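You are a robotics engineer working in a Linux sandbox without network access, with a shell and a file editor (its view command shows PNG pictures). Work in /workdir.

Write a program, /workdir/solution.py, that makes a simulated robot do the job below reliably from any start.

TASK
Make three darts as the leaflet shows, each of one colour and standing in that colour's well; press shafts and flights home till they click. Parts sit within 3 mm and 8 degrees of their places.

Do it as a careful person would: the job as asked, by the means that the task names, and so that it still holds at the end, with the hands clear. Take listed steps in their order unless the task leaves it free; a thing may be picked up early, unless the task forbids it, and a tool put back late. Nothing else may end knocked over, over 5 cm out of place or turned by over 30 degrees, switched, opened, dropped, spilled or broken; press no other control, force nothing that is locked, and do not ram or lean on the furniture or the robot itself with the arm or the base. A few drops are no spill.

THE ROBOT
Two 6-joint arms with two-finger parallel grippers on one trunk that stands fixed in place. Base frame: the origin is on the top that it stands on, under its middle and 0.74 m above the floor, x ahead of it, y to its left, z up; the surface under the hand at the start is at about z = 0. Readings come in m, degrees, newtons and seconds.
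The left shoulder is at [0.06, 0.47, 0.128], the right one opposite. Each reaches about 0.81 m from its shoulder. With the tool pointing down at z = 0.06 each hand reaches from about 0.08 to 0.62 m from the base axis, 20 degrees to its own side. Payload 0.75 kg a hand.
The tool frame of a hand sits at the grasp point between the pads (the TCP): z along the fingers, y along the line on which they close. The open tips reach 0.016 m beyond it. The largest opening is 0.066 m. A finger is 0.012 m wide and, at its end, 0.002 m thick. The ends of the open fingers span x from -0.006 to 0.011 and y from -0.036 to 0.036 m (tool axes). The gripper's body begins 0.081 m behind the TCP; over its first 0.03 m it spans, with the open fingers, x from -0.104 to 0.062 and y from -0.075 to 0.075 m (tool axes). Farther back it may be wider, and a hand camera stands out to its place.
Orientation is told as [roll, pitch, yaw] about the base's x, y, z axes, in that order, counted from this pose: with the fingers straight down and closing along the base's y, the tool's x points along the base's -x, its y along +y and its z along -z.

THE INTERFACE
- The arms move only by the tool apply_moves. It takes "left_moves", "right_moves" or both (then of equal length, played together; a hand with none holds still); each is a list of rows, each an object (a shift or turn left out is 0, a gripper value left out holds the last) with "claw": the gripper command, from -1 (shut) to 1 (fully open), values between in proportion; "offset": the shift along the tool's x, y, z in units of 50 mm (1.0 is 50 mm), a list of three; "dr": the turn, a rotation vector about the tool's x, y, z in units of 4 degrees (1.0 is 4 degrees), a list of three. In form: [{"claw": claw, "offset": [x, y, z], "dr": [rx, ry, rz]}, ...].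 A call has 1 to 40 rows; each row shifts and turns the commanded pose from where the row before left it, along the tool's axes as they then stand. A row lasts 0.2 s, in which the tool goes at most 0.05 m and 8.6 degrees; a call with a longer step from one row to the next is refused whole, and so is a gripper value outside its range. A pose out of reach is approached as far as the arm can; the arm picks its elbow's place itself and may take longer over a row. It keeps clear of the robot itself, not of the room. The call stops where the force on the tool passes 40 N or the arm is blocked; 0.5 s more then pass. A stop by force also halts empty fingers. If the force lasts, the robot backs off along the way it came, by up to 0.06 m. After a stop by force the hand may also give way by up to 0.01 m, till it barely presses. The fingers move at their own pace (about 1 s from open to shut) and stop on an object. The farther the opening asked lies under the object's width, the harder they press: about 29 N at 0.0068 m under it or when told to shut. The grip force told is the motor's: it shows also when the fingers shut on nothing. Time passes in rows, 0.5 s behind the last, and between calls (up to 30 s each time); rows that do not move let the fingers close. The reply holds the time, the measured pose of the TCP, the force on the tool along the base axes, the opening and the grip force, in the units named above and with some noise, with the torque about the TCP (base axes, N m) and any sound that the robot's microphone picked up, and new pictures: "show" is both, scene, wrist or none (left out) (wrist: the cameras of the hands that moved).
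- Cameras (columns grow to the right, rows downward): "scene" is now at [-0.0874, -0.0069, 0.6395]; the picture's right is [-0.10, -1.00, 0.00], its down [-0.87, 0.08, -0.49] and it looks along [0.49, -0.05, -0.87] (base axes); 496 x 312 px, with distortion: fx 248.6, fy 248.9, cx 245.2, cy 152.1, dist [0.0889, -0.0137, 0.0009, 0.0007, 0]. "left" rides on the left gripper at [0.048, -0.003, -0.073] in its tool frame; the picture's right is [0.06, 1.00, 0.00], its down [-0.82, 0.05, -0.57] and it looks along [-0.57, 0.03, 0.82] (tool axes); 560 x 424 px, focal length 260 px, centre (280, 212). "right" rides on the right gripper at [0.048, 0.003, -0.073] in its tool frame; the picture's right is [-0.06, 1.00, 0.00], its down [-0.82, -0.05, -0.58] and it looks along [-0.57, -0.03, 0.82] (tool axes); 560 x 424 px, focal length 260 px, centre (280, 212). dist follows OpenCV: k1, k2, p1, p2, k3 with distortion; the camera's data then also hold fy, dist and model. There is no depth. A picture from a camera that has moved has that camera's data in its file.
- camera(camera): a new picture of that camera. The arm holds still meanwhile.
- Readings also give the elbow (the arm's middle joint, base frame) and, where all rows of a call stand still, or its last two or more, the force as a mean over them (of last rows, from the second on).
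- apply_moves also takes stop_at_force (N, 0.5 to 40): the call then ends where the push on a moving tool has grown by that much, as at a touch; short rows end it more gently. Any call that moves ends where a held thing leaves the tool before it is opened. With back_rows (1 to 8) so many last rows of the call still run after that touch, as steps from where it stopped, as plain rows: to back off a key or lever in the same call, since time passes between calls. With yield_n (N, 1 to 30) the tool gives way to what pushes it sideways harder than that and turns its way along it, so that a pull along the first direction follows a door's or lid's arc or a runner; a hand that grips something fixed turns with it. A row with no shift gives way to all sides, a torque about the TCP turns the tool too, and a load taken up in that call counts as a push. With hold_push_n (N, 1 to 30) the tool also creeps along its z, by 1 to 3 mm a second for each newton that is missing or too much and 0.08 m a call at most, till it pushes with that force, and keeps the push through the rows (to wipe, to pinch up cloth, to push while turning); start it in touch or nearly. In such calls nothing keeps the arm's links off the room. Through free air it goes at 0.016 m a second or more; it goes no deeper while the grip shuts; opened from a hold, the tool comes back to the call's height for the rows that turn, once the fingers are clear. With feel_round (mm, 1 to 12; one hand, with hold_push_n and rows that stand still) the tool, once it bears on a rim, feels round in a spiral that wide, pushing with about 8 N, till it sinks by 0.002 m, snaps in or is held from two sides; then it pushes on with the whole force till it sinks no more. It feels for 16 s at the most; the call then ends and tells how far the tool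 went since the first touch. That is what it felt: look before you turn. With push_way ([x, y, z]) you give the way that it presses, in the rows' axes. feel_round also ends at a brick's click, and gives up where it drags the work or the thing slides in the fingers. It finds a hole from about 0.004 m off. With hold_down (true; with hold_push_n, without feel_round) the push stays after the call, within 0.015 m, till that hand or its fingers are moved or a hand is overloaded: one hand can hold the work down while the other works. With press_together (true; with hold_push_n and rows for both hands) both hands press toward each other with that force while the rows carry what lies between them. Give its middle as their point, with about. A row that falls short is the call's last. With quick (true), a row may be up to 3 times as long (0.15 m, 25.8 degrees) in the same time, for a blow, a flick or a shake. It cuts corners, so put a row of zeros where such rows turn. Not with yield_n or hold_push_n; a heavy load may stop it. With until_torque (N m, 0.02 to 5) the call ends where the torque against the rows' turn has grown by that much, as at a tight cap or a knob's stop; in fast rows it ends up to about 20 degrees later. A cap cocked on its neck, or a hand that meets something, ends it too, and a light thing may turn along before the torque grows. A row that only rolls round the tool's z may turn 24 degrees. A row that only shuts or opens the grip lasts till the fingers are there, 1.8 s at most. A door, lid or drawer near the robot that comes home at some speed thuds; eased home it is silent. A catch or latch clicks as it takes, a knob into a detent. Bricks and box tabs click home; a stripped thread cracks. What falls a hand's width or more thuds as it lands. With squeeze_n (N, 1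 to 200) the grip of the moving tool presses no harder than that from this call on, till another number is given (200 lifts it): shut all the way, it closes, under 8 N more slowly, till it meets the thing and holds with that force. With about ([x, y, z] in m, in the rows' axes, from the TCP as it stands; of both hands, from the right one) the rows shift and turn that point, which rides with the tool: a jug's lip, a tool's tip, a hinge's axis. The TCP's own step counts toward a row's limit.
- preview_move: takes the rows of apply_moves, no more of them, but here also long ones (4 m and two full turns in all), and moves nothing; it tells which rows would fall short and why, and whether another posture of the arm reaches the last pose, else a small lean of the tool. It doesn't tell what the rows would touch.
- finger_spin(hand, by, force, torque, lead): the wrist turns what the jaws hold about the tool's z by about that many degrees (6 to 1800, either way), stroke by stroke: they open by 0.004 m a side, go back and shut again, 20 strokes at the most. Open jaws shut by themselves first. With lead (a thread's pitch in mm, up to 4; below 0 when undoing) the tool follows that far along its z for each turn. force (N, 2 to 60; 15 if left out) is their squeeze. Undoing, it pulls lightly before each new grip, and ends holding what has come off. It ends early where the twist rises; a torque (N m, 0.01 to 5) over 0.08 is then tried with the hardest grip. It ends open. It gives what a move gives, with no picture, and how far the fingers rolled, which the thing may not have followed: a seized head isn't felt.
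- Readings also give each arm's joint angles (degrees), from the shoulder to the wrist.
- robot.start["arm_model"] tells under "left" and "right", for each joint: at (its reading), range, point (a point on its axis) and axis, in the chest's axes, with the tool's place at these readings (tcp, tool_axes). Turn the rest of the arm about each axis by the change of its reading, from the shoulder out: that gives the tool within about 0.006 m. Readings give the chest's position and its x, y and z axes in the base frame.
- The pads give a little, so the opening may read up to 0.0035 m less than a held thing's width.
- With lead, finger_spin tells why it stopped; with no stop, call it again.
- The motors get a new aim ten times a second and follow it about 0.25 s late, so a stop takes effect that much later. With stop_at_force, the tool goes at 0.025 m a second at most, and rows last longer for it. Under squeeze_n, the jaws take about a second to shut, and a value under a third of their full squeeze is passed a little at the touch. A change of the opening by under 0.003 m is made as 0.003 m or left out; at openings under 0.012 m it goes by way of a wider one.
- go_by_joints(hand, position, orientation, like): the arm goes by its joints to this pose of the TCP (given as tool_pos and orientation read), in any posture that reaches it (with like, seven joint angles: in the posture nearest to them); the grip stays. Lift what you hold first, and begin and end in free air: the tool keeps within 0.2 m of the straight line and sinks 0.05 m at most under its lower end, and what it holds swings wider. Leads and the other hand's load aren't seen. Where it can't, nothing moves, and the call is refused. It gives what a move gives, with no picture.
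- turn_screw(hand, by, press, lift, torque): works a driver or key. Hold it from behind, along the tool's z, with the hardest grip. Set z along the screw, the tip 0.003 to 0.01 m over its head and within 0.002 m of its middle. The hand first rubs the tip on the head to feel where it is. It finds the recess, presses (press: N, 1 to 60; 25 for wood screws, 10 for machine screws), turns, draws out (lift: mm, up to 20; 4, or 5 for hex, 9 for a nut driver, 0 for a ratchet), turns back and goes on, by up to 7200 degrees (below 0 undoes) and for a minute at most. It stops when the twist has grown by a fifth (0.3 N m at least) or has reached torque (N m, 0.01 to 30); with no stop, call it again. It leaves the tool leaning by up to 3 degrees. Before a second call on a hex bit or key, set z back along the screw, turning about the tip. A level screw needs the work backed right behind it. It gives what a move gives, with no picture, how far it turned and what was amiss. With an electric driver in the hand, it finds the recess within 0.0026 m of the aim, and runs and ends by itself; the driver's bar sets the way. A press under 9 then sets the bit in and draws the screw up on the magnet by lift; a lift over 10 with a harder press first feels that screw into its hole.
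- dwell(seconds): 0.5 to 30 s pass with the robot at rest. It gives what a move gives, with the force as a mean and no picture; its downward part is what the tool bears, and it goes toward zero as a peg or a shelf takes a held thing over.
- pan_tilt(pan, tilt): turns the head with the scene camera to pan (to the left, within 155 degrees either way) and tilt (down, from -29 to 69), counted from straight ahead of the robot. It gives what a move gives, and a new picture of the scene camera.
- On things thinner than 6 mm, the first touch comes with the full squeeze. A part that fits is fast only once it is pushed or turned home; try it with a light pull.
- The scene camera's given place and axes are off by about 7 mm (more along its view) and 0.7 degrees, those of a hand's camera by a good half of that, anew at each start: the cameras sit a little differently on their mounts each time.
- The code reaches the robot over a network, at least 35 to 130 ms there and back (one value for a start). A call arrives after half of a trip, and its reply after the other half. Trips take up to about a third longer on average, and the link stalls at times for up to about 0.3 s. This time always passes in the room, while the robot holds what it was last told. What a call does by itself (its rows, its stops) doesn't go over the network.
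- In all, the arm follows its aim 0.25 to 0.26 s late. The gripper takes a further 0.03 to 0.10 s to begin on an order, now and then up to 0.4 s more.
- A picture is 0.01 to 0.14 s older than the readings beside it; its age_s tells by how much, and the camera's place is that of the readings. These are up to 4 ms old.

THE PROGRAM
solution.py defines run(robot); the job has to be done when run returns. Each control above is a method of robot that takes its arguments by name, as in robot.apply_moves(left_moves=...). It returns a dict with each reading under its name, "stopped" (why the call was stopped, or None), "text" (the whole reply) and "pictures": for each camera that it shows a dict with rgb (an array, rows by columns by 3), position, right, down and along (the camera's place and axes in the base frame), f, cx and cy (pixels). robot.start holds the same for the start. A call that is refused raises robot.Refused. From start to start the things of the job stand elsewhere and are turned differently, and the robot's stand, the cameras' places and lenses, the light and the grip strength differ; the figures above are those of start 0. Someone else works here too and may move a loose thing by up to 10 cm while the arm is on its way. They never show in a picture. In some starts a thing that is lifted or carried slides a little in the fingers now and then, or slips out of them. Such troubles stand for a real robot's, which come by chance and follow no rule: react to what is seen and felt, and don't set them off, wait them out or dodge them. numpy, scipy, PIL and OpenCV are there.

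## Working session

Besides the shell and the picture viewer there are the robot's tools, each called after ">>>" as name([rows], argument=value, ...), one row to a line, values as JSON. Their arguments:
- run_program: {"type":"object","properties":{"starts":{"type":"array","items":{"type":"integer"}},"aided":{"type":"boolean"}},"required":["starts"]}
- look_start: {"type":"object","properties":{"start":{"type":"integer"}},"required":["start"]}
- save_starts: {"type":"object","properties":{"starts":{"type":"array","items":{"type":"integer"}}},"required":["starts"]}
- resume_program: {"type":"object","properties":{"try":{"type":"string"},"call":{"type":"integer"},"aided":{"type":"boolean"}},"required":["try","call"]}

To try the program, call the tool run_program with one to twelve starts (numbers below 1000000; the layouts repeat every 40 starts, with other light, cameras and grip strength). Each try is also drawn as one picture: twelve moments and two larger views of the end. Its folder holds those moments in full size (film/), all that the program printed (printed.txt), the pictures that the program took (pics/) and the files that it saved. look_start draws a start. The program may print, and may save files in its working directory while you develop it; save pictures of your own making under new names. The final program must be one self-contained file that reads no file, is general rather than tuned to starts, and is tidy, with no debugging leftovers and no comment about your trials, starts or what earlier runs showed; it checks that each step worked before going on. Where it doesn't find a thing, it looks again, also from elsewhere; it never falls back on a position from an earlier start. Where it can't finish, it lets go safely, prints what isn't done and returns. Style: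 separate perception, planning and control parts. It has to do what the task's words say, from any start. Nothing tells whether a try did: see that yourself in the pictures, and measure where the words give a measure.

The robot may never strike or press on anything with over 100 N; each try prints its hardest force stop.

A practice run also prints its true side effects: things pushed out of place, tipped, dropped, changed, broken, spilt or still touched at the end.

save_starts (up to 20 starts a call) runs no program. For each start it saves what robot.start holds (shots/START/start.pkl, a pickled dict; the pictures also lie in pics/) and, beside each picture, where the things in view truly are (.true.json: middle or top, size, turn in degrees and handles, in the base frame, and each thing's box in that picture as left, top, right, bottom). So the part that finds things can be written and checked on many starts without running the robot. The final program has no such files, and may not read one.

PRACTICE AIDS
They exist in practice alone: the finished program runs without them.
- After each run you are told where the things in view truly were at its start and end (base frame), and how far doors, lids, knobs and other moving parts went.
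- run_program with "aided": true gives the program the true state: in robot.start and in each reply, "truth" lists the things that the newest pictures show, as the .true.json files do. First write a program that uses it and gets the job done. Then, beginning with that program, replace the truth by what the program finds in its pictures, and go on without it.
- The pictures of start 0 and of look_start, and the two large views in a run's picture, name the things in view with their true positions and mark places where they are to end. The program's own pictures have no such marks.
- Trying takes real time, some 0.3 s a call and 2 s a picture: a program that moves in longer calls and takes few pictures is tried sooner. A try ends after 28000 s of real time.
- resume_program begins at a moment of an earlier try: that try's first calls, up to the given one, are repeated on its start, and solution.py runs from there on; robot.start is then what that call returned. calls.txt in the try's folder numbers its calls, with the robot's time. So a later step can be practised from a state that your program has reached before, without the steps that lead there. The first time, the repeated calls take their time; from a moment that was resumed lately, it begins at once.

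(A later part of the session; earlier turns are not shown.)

View /workdir/tmp/a.png

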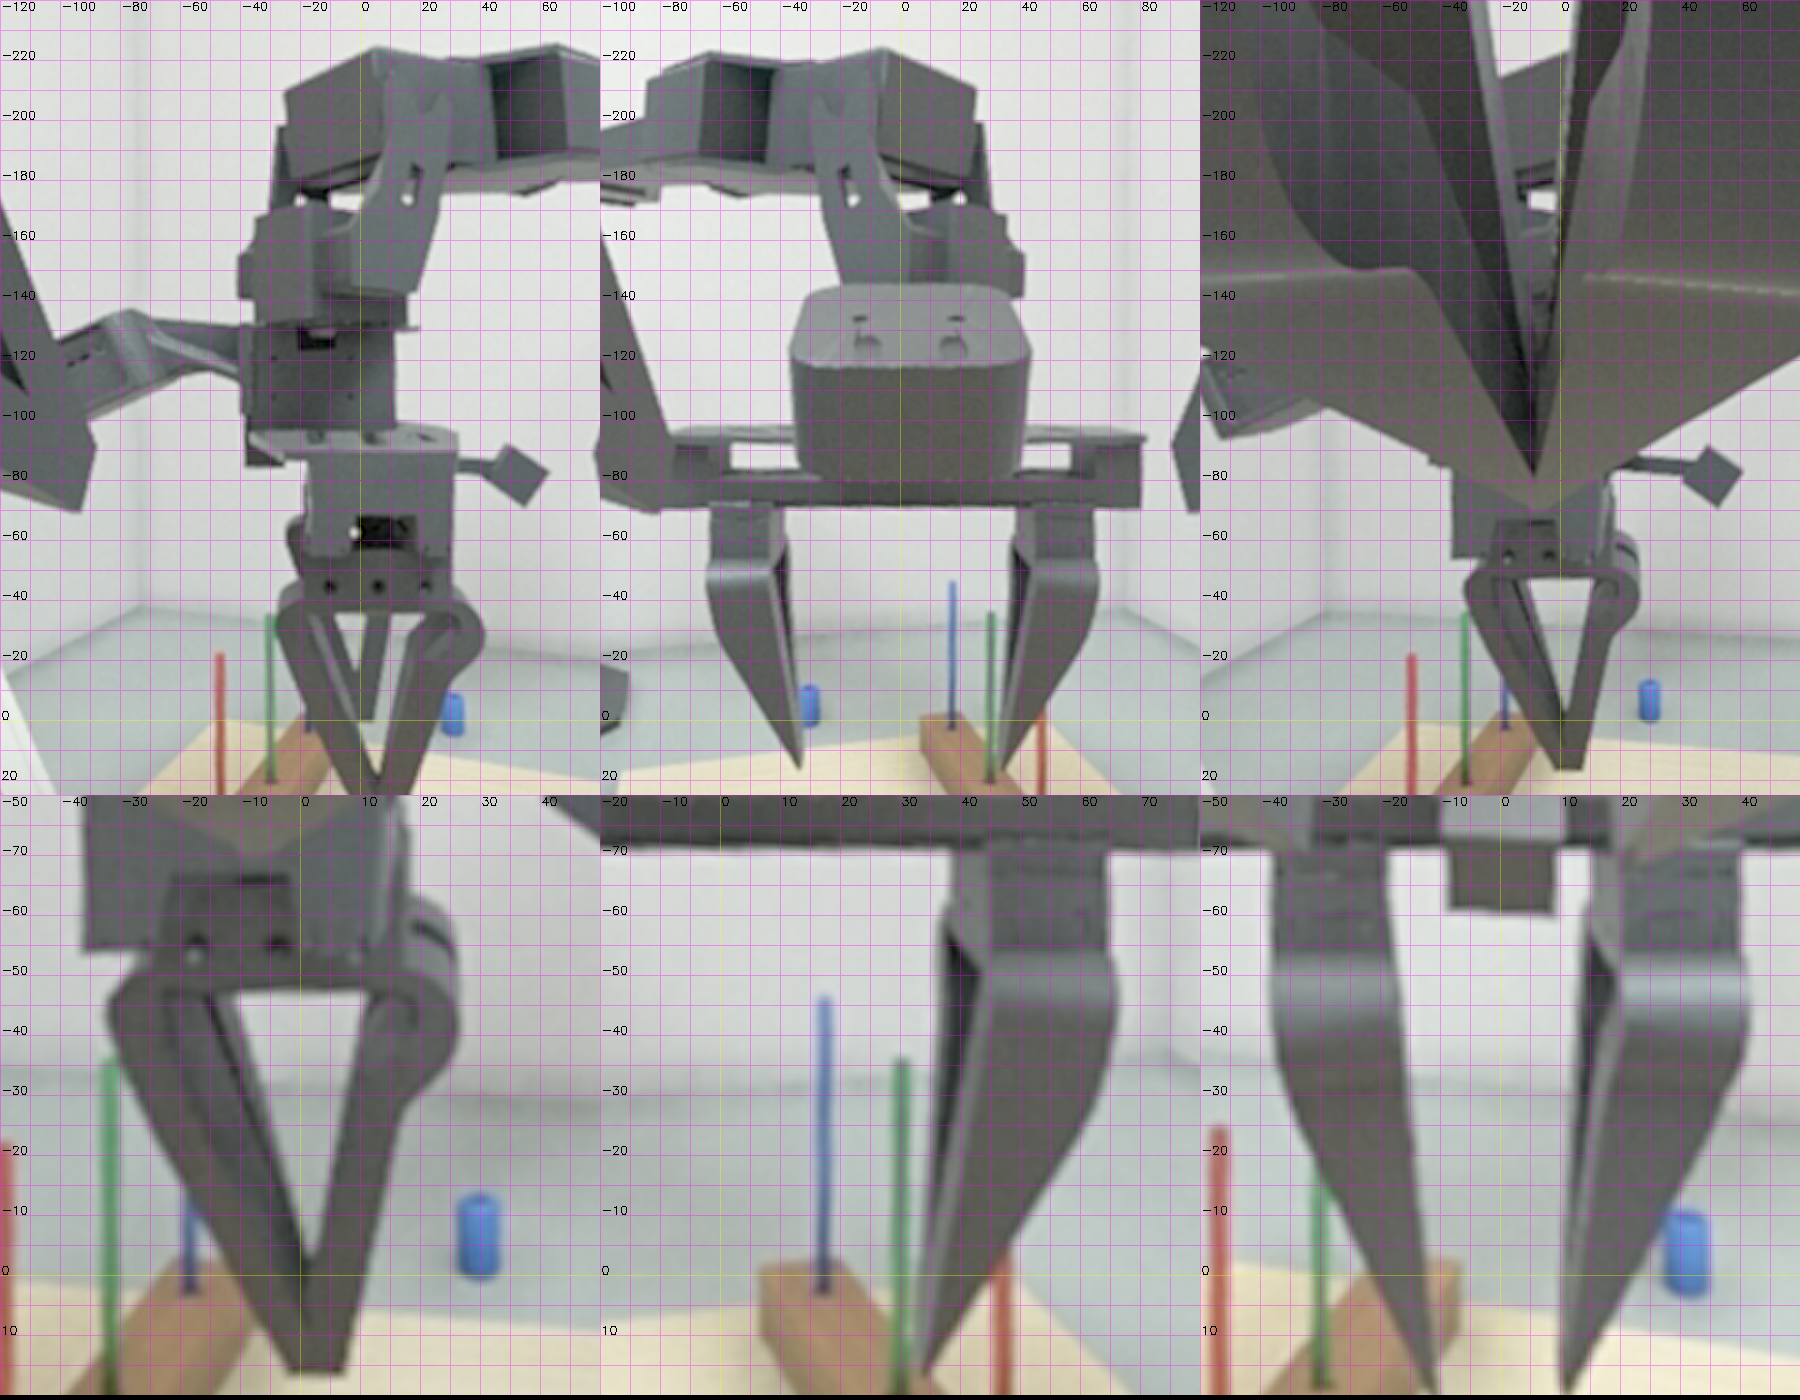

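```bash
cd /workdir; ls; ls dev tmp runs; cat dev/base0.py
```

```text
dev
pics
runs
shots
solution.py
start0
tmp
dev:
base0.py
cal0.py
cal1.py
cal2.py
rect.py

runs:
002_start1
004_start1
005_start1
005_start2
005_start4
006_start1
007_start1
008_start1
009_start1
010_start1

tmp:
a.png
b.png
k.py
ov.py
up.py
import numpy as np, pickle, time, cv2
from scipy.spatial.transform import Rotation as Rot
np.set_printoptions(precision=4,suppress=True,linewidth=200)
R0=np.diag([-1.,1,-1])
def Rof(o): return Rot.from_euler('xyz',o,degrees=True).as_matrix()@R0
def rv2R(v): return Rot.from_rotvec(v).as_matrix()
def R2rv(R): return Rot.from_matrix(R).as_rotvec()
def Rz(a): c,s=np.cos(a),np.sin(a); return np.array([[c,-s,0],[s,c,0],[0,0,1]])
def Ry(a): c,s=np.cos(a),np.sin(a); return np.array([[c,0,s],[0,1,0],[-s,0,c]])
SH={'left':np.array([.06,.47,.128]),'right':np.array([.06,-.47,.128])}
L1,L2,L3=np.hypot(.3,.05955),0.3,0.1997; B=np.arctan2(.05955,.3)
def qread(r,h):
    q=np.radians(np.array(r[h+'_joint angles'])[[0,1,3,4,5,6]])
    return q*(np.array([-1,1,1,-1,1,-1]) if h=='left' else 1)
def fk(h,q):
    A=Rz(q[0]); e=SH[h]+A@Ry(q[1]+B)[:,2]*L1
    F=A@Ry(q[1]+q[2]); w=e+F[:,2]*L2
    R=F@Rz(q[3])@Ry(q[4])@Rz(q[5])
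    return w+R[:,2]*L3,R
LO=np.radians([-175,-104,2,-175,-105,-175]);HI=np.radians([175,70,178,175,126,175])
def ik(h,p,R,lim=True):
    w=p-R[:,2]*L3-SH[h]; q0=np.arctan2(w[1],w[0]); r=np.hypot(w[0],w[1]); d=np.linalg.norm(w)
    c=(d*d-L1*L1-L2*L2)/(2*L1*L2)
    if abs(c)>1: return None
    bend=np.arccos(c); up=np.arctan2(r,w[2])-np.arctan2(L2*np.sin(bend),L1+L2*c)
    q1=up-B;q2=bend+B
    M=(Rz(q0)@Ry(q1+q2)).T@R
    q4=np.arccos(np.clip(M[2,2],-1,1)); q3=np.arctan2(M[1,2],M[0,2]); q5=np.arctan2(M[2,1],-M[2,0])
    q=np.array([q0,q1,q2,q3,q4,q5])
    return q if not lim or np.all(q>LO+.03) and np.all(q<HI-.03) else None
def pose(r,h): return np.array(r[h+'_tool_pos']),Rof(r[h+'_orientation'])
def torows(poses):
    return [{'offset':list(Ra.T@(pb-pa)/.05),'dr':list(np.degrees(R2rv(Ra.T@Rb))/4)} for (pa,Ra),(pb,Rb) in zip(poses,poses[1:])]
def jpath(h,qa,qb,step=.04,ang=8):
    n=1
    while True:
        P=[fk(h,qa+(qb-qa)*t) for t in np.linspace(0,1,n+1)]
        if all(np.linalg.norm(a[0]-b[0])<step and np.degrees(np.linalg.norm(R2rv(a[1].T@b[1])))<ang for a,b in zip(P,P[1:])): return P
        n+=1
def toolR(az,tilt,roll): return Rz(az)@Ry(np.pi-tilt)@Rz(roll)
CAL={'left':(np.radians([0.64,-0.24,0.47,-1.68,-1.33,-3.1]),np.array([-3.07,.96,.63])/1e3,np.array([3.9,.8,2.5])/1e3,np.radians([.14,.06,-.05])),
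     'right':(np.radians([-1.43,-0.42,0.02,5.0,-1.08,-2.59]),np.array([-4.6,-4.63,-1.38])/1e3,np.array([0,1.3,3.6])/1e3,np.radians([.27,.02,-.03]))}
def iktrue(h,p,R):
    q=ik(h,p-CAL[h][1],R); return None if q is None else q-CAL[h][0]
def truetool(r,h):
    q=ik(h,*pose(r,h),False); p,R=fk(h,q+CAL[h][0]); return p+CAL[h][1],R
def truecam(r,h):
    c=r['pictures'][h]; p0,Ra=pose(r,h); p1,R1=truetool(r,h); D=R1@Ra.T
    U,_,W=np.linalg.svd(np.c_[c['right'],c['down'],c['along']])
    return p1+D@(c['position']-p0)+R1@CAL[h][2], rv2R(R1@CAL[h][3])@D@U@W
```

```bash
cd /workdir; cat dev/cal0.py; cat dev/rect.py; cat tmp/up.py
```

```text
import sys; sys.path.insert(0,'/workdir/dev')
from base0 import *
from scipy.optimize import least_squares
class V:
    def __init__(s,c):
        s.rgb=c['rgb'].astype(np.float32); s.p=np.array(c['position']); U,_,W=np.linalg.svd(np.c_[c['right'],c['down'],c['along']]); s.R=U@W
        s.f=c['f'];s.c=np.array([c['cx'],c['cy']])-.5; s.p0=s.p.copy(); s.R0=s.R.copy()
        b=cv2.GaussianBlur(s.rgb,(0,0),.7)+4; r,g,bl=b[...,0],b[...,1],b[...,2]
        s.dark=cv2.dilate(cv2.morphologyEx((b.max(2)<75).astype(np.uint8),cv2.MORPH_OPEN,np.ones((7,7))),np.ones((9,9)))
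        lr,lg,lb=np.log(r),np.log(g),np.log(bl)
        sg=lambda x,w:np.clip(.5+x/w,0,1)
        s.m={'red':sg(lr-lg-.42,.2)*sg(.3-(lg-lb),.1),'green':sg(lg-lr-.25,.2)*sg(lg-lb-.1,.1),'blue':sg(lb-lr-.35,.2)*sg(lb-lg-.15,.1),'wood':sg(lr-lb-.13,.1)*sg(r-135,30)*sg(.4-(lr-lg),.1)}
    def proj(s,P,p=None,R=None):
        d=(P-(s.p if p is None else p))@(s.R if R is None else R); return s.c+s.f*d[:,:2]/np.maximum(d[:,2:],1e-3)
def samp(im,uv): return cv2.remap(im,uv[...,0].astype(np.float32),uv[...,1].astype(np.float32),cv2.INTER_LINEAR,borderMode=cv2.BORDER_REPLICATE)
def edges(v,P,T,N,cls,L):
    u=v.proj(P); z=(P-v.p)@v.R[:,2]; H,W=v.rgb.shape[:2]
    ok=(z>.02)&(u[:,0]>4)&(u[:,0]<W-5)&(u[:,1]>4)&(u[:,1]<H-5); idx=np.nonzero(ok)[0]
    if len(idx)==0: return idx,np.zeros((0,2)),np.zeros((0,2))
    P,T,N,u=P[ok],T[ok],N[ok],u[ok]
    t=v.proj(P+T*1e-4)-u; n=np.c_[t[:,1],-t[:,0]]; n/=np.linalg.norm(n,axis=1)[:,None]; n*=np.sign(((v.proj(P+N*1e-4)-u)*n).sum(1))[:,None]
    s=np.arange(-L-4,L+4.1,.5); uv=u[:,None]+n[:,None]*s[None,:,None]
    m=samp(v.m[cls],uv); col=samp(v.rgb,uv)
    K=np.arange(8,len(s)-8); sc=sum(m[:,K-j]-m[:,K+j] for j in(2,3,4,5))/4
    k=K[np.argmax(sc-.1*np.abs(s[K])/L+.05*(m[:,K-1]-m[:,K+1]),1)]; i=np.arange(len(k)); good=sc[i,k-8]>.5
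    d=col[i,k-4]-col[i,k+4]; g=-np.einsum('nsc,nc->ns',np.gradient(col,axis=1),d)
    e=s[k]
    for it in range(4):
        w=np.maximum(g,0)**2*np.exp(-.5*((s[None]-e[:,None])/1.3)**2)+1e-9; e=(w*s).sum(1)/w.sum(1)
    hit=u+n*e[:,None]
    good&=samp(v.dark,hit[:,None])[:,0]==0
    return idx[good],hit[good],n[good]
def rect(a,b,z,step=.004):
    C=np.array([[a,b,0],[-a,b,0],[-a,-b,0],[a,-b,0],[a,b,0]])/2;P=[];T=[]
    for i in range(4):
        l=np.linalg.norm(C[i+1]-C[i]);t=(C[i+1]-C[i])/l
        for s in np.arange(.004,l-.003,step): P.append(C[i]+t*s+[0,0,z]);T.append(t)
    T=np.array(T); return np.array(P),T,np.cross(T,[0,0,1])
def ring(c,r,sign,n=36):
    a=np.arange(n)*2*np.pi/n;N=np.c_[np.cos(a),np.sin(a),0*a]; return c+r*N,np.cross([0,0,1],N),N*sign
def model(g):
    # g: stand xyyaw, shaftboard, flightboard, spacing, ro, ri
    out=[]
    def place(e,x,cls): R=Rz(x[2]); out.append((e[0]@R.T+[x[0],x[1],0],e[1]@R.T,e[2]@R.T,cls))
    place(rect(.23,.08,.032),g[:3],'wood');place(rect(.22,.3,g[12],.006),g[3:6],'wood');place(rect(.22,.3,g[12],.006),g[6:9],'wood')
    for k,c in enumerate(('red','blue','green')):
        place(ring(np.array([(k-1)*g[9],0,.032]),g[10],1),g[:3],c);place(ring(np.array([(k-1)*g[9],0,.032]),g[11],-1,24),g[:3],c)
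    return out
def fitcam(v,M,Ls=(25,15,8,4,3,3)):
    for L in Ls:
        E=[edges(v,*m,L) if (m[3]=='wood' or L<9) else (np.zeros(0,int),np.zeros((0,2)),np.zeros((0,2))) for m in M]
        P=np.vstack([m[0][e[0]] for m,e in zip(M,E)]);h=np.vstack([e[1] for e in E]);n=np.vstack([e[2] for e in E])
        def res(x): return np.r_[((v.proj(P,v.p+x[:3],rv2R(x[3:])@v.R)-h)*n).sum(1),(v.p+x[:3]-v.p0)/.01*L*.1]
        o=least_squares(res,np.zeros(6),loss='cauchy',f_scale=L/8,x_scale=[.001]*3+[.005]*3)
        v.p=v.p+o.x[:3];v.R=rv2R(o.x[3:])@v.R
    v.E=E; r=o.fun[:-3]; v.cov=np.linalg.inv(o.jac.T@o.jac)*.3**2
    return len(r),np.median(np.abs(r))*1.48,np.mean(np.abs(r)<1)
if __name__=='__main__':
    log=pickle.load(open(sys.argv[1]+'/log.pkl','rb')); T={}
    for r in log:
        for t in r['truth']: T[t['name']]=[t['centre'][0],t['centre'][1],np.radians(t['yaw'])]
    g=np.array(T['dart stand']+T['shaft board']+T['flight board']+[.07,.017,.011,.009])
    Vs=[V(r['pictures'][r['h']]) for r in log]
    for it in range(3):
        M=model(g); Q=[fitcam(v,M,(30,20,12,8,4,3) if it==0 else (4,3)) for v in Vs]
        use=[v for v,q in zip(Vs,Q) if q[2]>.8 and q[0]>120]
        # Gauss-Newton over the shared geometry with the cameras eliminated
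        for k in range(3):
            Hs=np.zeros((13,13));bs=np.zeros(13);M=model(g);Ms=[model(g+np.eye(13)[j]*1e-6) for j in range(13)]
            for v in use:
                h=np.vstack([e[1] for e in v.E]);n=np.vstack([e[2] for e in v.E])
                f=lambda M,x:((v.proj(np.vstack([m[0][e[0]] for m,e in zip(M,v.E)]),v.p+x[:3],rv2R(x[3:])@v.R)-h)*n).sum(1)
                r=f(M,np.zeros(6));A=np.array([(f(m,np.zeros(6))-r)/1e-6 for m in Ms]).T;Bm=np.array([(f(M,e*1e-6)-r)/1e-6 for e in np.eye(6)]).T
                w=1/np.sqrt(1+(r/.5)**2);A*=w[:,None];Bm*=w[:,None];r=r*w
                A-=Bm@np.linalg.lstsq(Bm,A,rcond=None)[0];Hs+=A.T@A;bs+=A.T@r
            g0=np.array(T['dart stand']+T['shaft board']+T['flight board']+list(g[9:]));pw=np.array([1/.001,1/.001,1/.02]*3+[0]*4)**2
            g=g-np.linalg.solve(Hs+np.diag(pw),bs+pw*(g-g0))
            for v in use: fitcam(v,model(g),(3,))
        print(len(use),g[:9],np.degrees(g[[2,5,8]]),g[9:]*1000)
    out=[]
    for v,r in zip(Vs,log):
        q=fitcam(v,model(g),(3,3));h=r['h'];p,R=pose(r,h)
        D=v.R@v.R0.T; tcp=v.p+D@(p-v.p0)
        out.append(dict(h=h,q=qread(r,h),p=p,R=R,cp0=v.p0,cR0=v.R0,cp=v.p,cR=v.R,cov=v.cov,qual=q,force=r[h+'_contact_force'],cmd=r['cmd']))
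        print(h[0],np.degrees(qread(r,h)).round(),'%d %.2f %.2f'%q,'tool rot',np.degrees(R.T@R2rv(D)).round(1),'base rot',np.degrees(R2rv(D)).round(1),'tcp',((tcp-p)*1000).round(1),'sd',np.degrees(np.sqrt(np.trace(v.cov[3:,3:]))).round(2))
    pickle.dump(out,open(sys.argv[1]+'/cams.pkl','wb'))
import sys; sys.path.insert(0,'/workdir/dev')
from base0 import *
def rectify(r,cam,O,A,Bv,ra,rb,s=4,grid=10,gain=1):
    p,R=truecam(r,cam); c=r['pictures'][cam]
    a,b=np.meshgrid(np.arange(ra[0],ra[1],1/s),np.arange(rb[0],rb[1],1/s))
    d=(O+a[...,None]*A/1e3+b[...,None]*Bv/1e3-p)@R
    uv=(d[...,:2]/d[...,2:]*c['f']+[279.5,211.5]).astype(np.float32)
    im=cv2.remap(c['rgb'][:,:,::-1],uv[...,0],uv[...,1],cv2.INTER_CUBIC)
    if gain!=1: im=(255*(im/255.)**gain).astype(np.uint8)
    ov=im.copy()
    for x in range(int(np.ceil(ra[0]/grid))*grid,ra[1],grid):
        X=int(round((x-ra[0])*s)); cv2.line(ov,(X,0),(X,9999),(0,255,255) if x==0 else (255,0,255),1)
        if x%(2*grid)==0: cv2.putText(im,str(x),(X+1,10),0,.4,(0,0,0),1);cv2.putText(ov,str(x),(X+1,10),0,.4,(0,0,0),1)
    for y in range(int(np.ceil(rb[0]/grid))*grid,rb[1],grid):
        Y=int(round((y-rb[0])*s)); cv2.line(ov,(0,Y),(9999,Y),(0,255,255) if y==0 else (255,0,255),1)
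        if y%(2*grid)==0: cv2.putText(im,str(y),(1,Y-1),0,.4,(0,0,0),1);cv2.putText(ov,str(y),(1,Y-1),0,.4,(0,0,0),1)
    return cv2.addWeighted(im,.65,ov,.35,0)
def sheet(ims,cols,name):
    H=max(i.shape[0] for i in ims); W=max(i.shape[1] for i in ims); rows=(len(ims)+cols-1)//cols
    o=np.zeros((H*rows,W*cols,3),np.uint8)
    for k,i in enumerate(ims): o[(k//cols)*H:(k//cols)*H+i.shape[0],(k%cols)*W:(k%cols)*W+i.shape[1]]=i
    cv2.imwrite(name,o)
import sys,cv2,numpy as np
# usage: up.py out scale cols file[:x0,y0,x1,y1] ...
out=sys.argv[1]; s=float(sys.argv[2]); cols=int(sys.argv[3]); ims=[]
for a in sys.argv[4:]:
    f,*c=a.split(':'); im=cv2.imread(f)
    if c:
        x0,y0,x1,y1=map(int,c[0].split(',')); im=im[y0:y1,x0:x1]
    ims.append(cv2.resize(im,None,fx=s,fy=s,interpolation=cv2.INTER_CUBIC))
H=max(i.shape[0] for i in ims); W=max(i.shape[1] for i in ims)
rows=(len(ims)+cols-1)//cols
o=np.zeros((H*rows,W*cols,3),np.uint8)
for k,i in enumerate(ims):
    o[(k//cols)*H:(k//cols)*H+i.shape[0],(k%cols)*W:(k%cols)*W+i.shape[1]]=i
cv2.imwrite(out,o)
```

```bash
cd /workdir; cat dev/cal2.py; cat solution.py | tail -80
```

```text
import sys; sys.path.insert(0,'/workdir/dev')
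from cal1 import *
D=pickle.load(open(sys.argv[1]+'/cams.pkl','rb'))
for a,b in zip(D,D[1:]): b['dir']=np.sign(b['q']-a['q'])
D[0]['dir']=np.zeros(6)
def col(d,f,j):
    h=d['h'];q=d['q'];o,a,p,R=frames(h,q)
    if f=='base': return np.r_[np.eye(3)[j],0,0,0]*17.45*57.3
    if f=='baser': e=np.eye(3)[j]; return np.r_[np.cross(e,d['cp0']-o[0])*1000,e*57.3*4]
    if f=='len':
        A=Rz(q[0]);U=A@Ry(q[1]+B);F=A@Ry(q[1]+q[2]);G=F@Rz(q[3])@Ry(q[4])
        v=[U[:,2],F[:,2],A[:,0],A[:,1],U[:,0],F[:,0],G[:,0],G[:,1]][j]; return np.r_[v,0,0,0]*1000
    return d['J'][:,j]*feat(d,f,j)
def fit2(Ds,feats,verbose=False):
    A=np.vstack([np.c_[d['J'],np.array([col(d,f,j) for f,j in feats]).reshape(-1,6).T] for d in Ds]);y=np.concatenate([d['y'] for d in Ds])
    pr=np.diag(np.r_[np.zeros(6),[.2/.003]*3,[.2/.007]*3,[5]*len(feats)])
    x=np.linalg.lstsq(np.vstack([A,pr]),np.r_[y,np.zeros(len(pr))],rcond=None)[0]
    r=(y-A@x).reshape(-1,6)
    if verbose: print('  rms',(r/[1,1,1,4,4,4]).std(0).round(2),'off',np.degrees(x[:6]).round(2),'mount',(x[6:9]*1000).round(1),np.degrees(x[9:12]).round(2),[(f,round(float(v*(1000 if f[0] in('base','len') else 57.3)),2)) for f,v in zip(feats,x[12:])])
    return (r**2).sum(),r,x
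for h in SH:
    Ds=[d for d in D if d['h']==h and d['qual'][2]>.8]; feats=[];prep(Ds); fit2(Ds,feats,True)
    for it in range(6):
        C=[(f,j) for f in('sag','play','gain','dir','fr') for j in range(6) if not(f in('sag','play') and j in(0,5))]+[('base',j) for j in range(3)]+[('baser',j) for j in range(2)]+[('len',j) for j in range(8)]
        C=[c for c in C if c not in feats]
        sc=[fit2(Ds,feats+[c])[0] for c in C]; print([(C[i],round(float(sc[i]),1)) for i in np.argsort(sc)[:4]]);feats.append(C[int(np.argmin(sc))]); fit2(Ds,feats,True)
print('----')
for h in SH:
    Ds=[d for d in D if d['h']==h and d['qual'][2]>.8]
    b=[('base',j) for j in range(3)]
    for f in (b,b+[('baser',0),('baser',1)],b+[('sag',1),('sag',2),('sag',3),('sag',4)],b+[('baser',0),('baser',1),('sag',1),('sag',2),('sag',3),('sag',4)]): print(round(fit2(Ds,f,True)[0],1))
def Rz(a): c,s=np.cos(a),np.sin(a); return np.array([[c,-s,0],[s,c,0],[0,0,1]])
def Ry(a): c,s=np.cos(a),np.sin(a); return np.array([[c,0,s],[0,1,0],[-s,0,c]])
SH={'left':np.array([.06,.47,.128]),'right':np.array([.06,-.47,.128])}
L1,L2,L3=np.hypot(.3,.05955),0.3,0.1997; B=np.arctan2(.05955,.3)
def qread(r,h):
    q=np.radians(np.array(r[h+'_joint angles'])[[0,1,3,4,5,6]])
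    return q*(np.array([-1,1,1,-1,1,-1]) if h=='left' else 1)
def fk(h,q):
    A=Rz(q[0]); e=SH[h]+A@Ry(q[1]+B)[:,2]*L1
    F=A@Ry(q[1]+q[2]); w=e+F[:,2]*L2
    R=F@Rz(q[3])@Ry(q[4])@Rz(q[5])
    return w+R[:,2]*L3,R
LO=np.radians([-175,-104,2,-175,-105,-175]);HI=np.radians([175,70,178,175,126,175])
def ik(h,p,R,lim=True):
    w=p-R[:,2]*L3-SH[h]; q0=np.arctan2(w[1],w[0]); r=np.hypot(w[0],w[1]); d=np.linalg.norm(w)
    c=(d*d-L1*L1-L2*L2)/(2*L1*L2)
    if abs(c)>1: return None
    bend=np.arccos(c); up=np.arctan2(r,w[2])-np.arctan2(L2*np.sin(bend),L1+L2*c)
    q1=up-B;q2=bend+B
    M=(Rz(q0)@Ry(q1+q2)).T@R
    q4=np.arccos(np.clip(M[2,2],-1,1)); q3=np.arctan2(M[1,2],M[0,2]); q5=np.arctan2(M[2,1],-M[2,0])
    q=np.array([q0,q1,q2,q3,q4,q5])
    return q if not lim or np.all(q>LO+.03) and np.all(q<HI-.03) else None
def pose(r,h): return np.array(r[h+'_tool_pos']),Rof(r[h+'_orientation'])
def torows(poses):
    return [{'offset':list(Ra.T@(pb-pa)/.05),'dr':list(np.degrees(R2rv(Ra.T@Rb))/4)} for (pa,Ra),(pb,Rb) in zip(poses,poses[1:])]
def jpath(h,qa,qb,step=.04,ang=8):
    n=1
    while True:
        P=[fk(h,qa+(qb-qa)*t) for t in np.linspace(0,1,n+1)]
        if all(np.linalg.norm(a[0]-b[0])<step and np.degrees(np.linalg.norm(R2rv(a[1].T@b[1])))<ang for a,b in zip(P,P[1:])): return P
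        n+=1
def toolR(az,tilt,roll): return Rz(az)@Ry(np.pi-tilt)@Rz(roll)
CAL={'left':(np.radians([0.64,-0.24,0.47,-1.68,-1.33,-3.1]),np.array([-3.07,.96,.63])/1e3,np.array([3.9,.8,2.5])/1e3,np.radians([.14,.06,-.05])),
     'right':(np.radians([-1.43,-0.42,0.02,5.0,-1.08,-2.59]),np.array([-4.6,-4.63,-1.38])/1e3,np.array([0,1.3,3.6])/1e3,np.radians([.27,.02,-.03]))}
def iktrue(h,p,R):
    q=ik(h,p-CAL[h][1],R); return None if q is None else q-CAL[h][0]
def truetool(r,h):
    q=ik(h,*pose(r,h),False); p,R=fk(h,q+CAL[h][0]); return p+CAL[h][1],R
def truecam(r,h):
    c=r['pictures'][h]; p0,Ra=pose(r,h); p1,R1=truetool(r,h); D=R1@Ra.T
    U,_,W=np.linalg.svd(np.c_[c['right'],c['down'],c['along']])
    return p1+D@(c['position']-p0)+R1@CAL[h][2], rv2R(R1@CAL[h][3])@D@U@W
def run(robot):
    r=robot.start; log=[]
    Q={h:ik(h,*pose(r,h)) for h in SH}
    def go(tag=None,claw=None,**tg):
        M={}
        for h,(p,R) in tg.items():
            q=iktrue(h,np.array(p,float),R)
            if q is None: print('no ik',tag,h); return
            M[h]=(q,torows(jpath(h,Q[h],q)))
        n=max(len(m[1]) for m in M.values())+1
        rows={h+'_moves':[dict(x,**({} if claw is None else {'claw':claw})) for x in m[1]+[{}]*(n-len(m[1]))] for h,m in M.items()}
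        t=robot.preview_move(**rows)['text']
        if 'short' in t: print(tag,t[:150]); return
        if claw is not None:
            robot.apply_moves(**rows); rows={k:[{}]*4 for k in rows}
        r=robot.apply_moves(**rows,show='wrist' if tag else 'none')
        for h,m in M.items(): Q[h]=m[0]
        if tag: r['tag']=tag; log.append(r)
    d=np.radians
    def look(c,az,tilt,dist,roll=0):
        R=toolR(d(az),d(tilt),d(roll)); v=np.array([-.33,0,.94]); return (np.array(c)-R@(v*dist+[.048,0,-.073]),R)
    # the left gripper seen by the right camera
    obs=look([.28,.08,.20],75,55,.26)
    for i,(roll,claw) in enumerate(((0,1),(-40,None),(45,None),(90,None),(135,-.4),(160,None),(-130,None),(-90,-1),(-50,None),(20,-.7))):
        go('grip%d'%i,claw=claw,left=([.28,.08,.15],toolR(d(-60),0,d(roll))),right=obs)
    go(claw=1,left=([.25,.33,.22],toolR(d(-30),0,0)),right=([.25,-.25,.2],toolR(d(50),0,0)))
    for i,(az,t) in enumerate(((50,0),(50,25),(110,20),(-20,15),(170,10))):
        go('flight%d'%i,right=look([.178,-.204,.02],az,t,.135))
    for i,(az,t) in enumerate(((60,0),(70,30),(120,30))):
        go('nose%d'%i,right=look([.175,-.132,.02],az,t,.135))
    go(right=([.25,-.15,.15],toolR(d(50),0,0)))
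    go('well',right=look([.278,-.113,.03],60,-12,.125))
    go('well2',right=look([.278,-.113,.03],60,15,.125))
    go(right=([.25,-.3,.2],toolR(d(50),0,0)))
    go('rack',left=look([.38,.238,.1],-20,25,.2))
    go('rack2',left=look([.38,.238,.1],-60,40,.2))
    pickle.dump(log,open('log.pkl','wb'))
```

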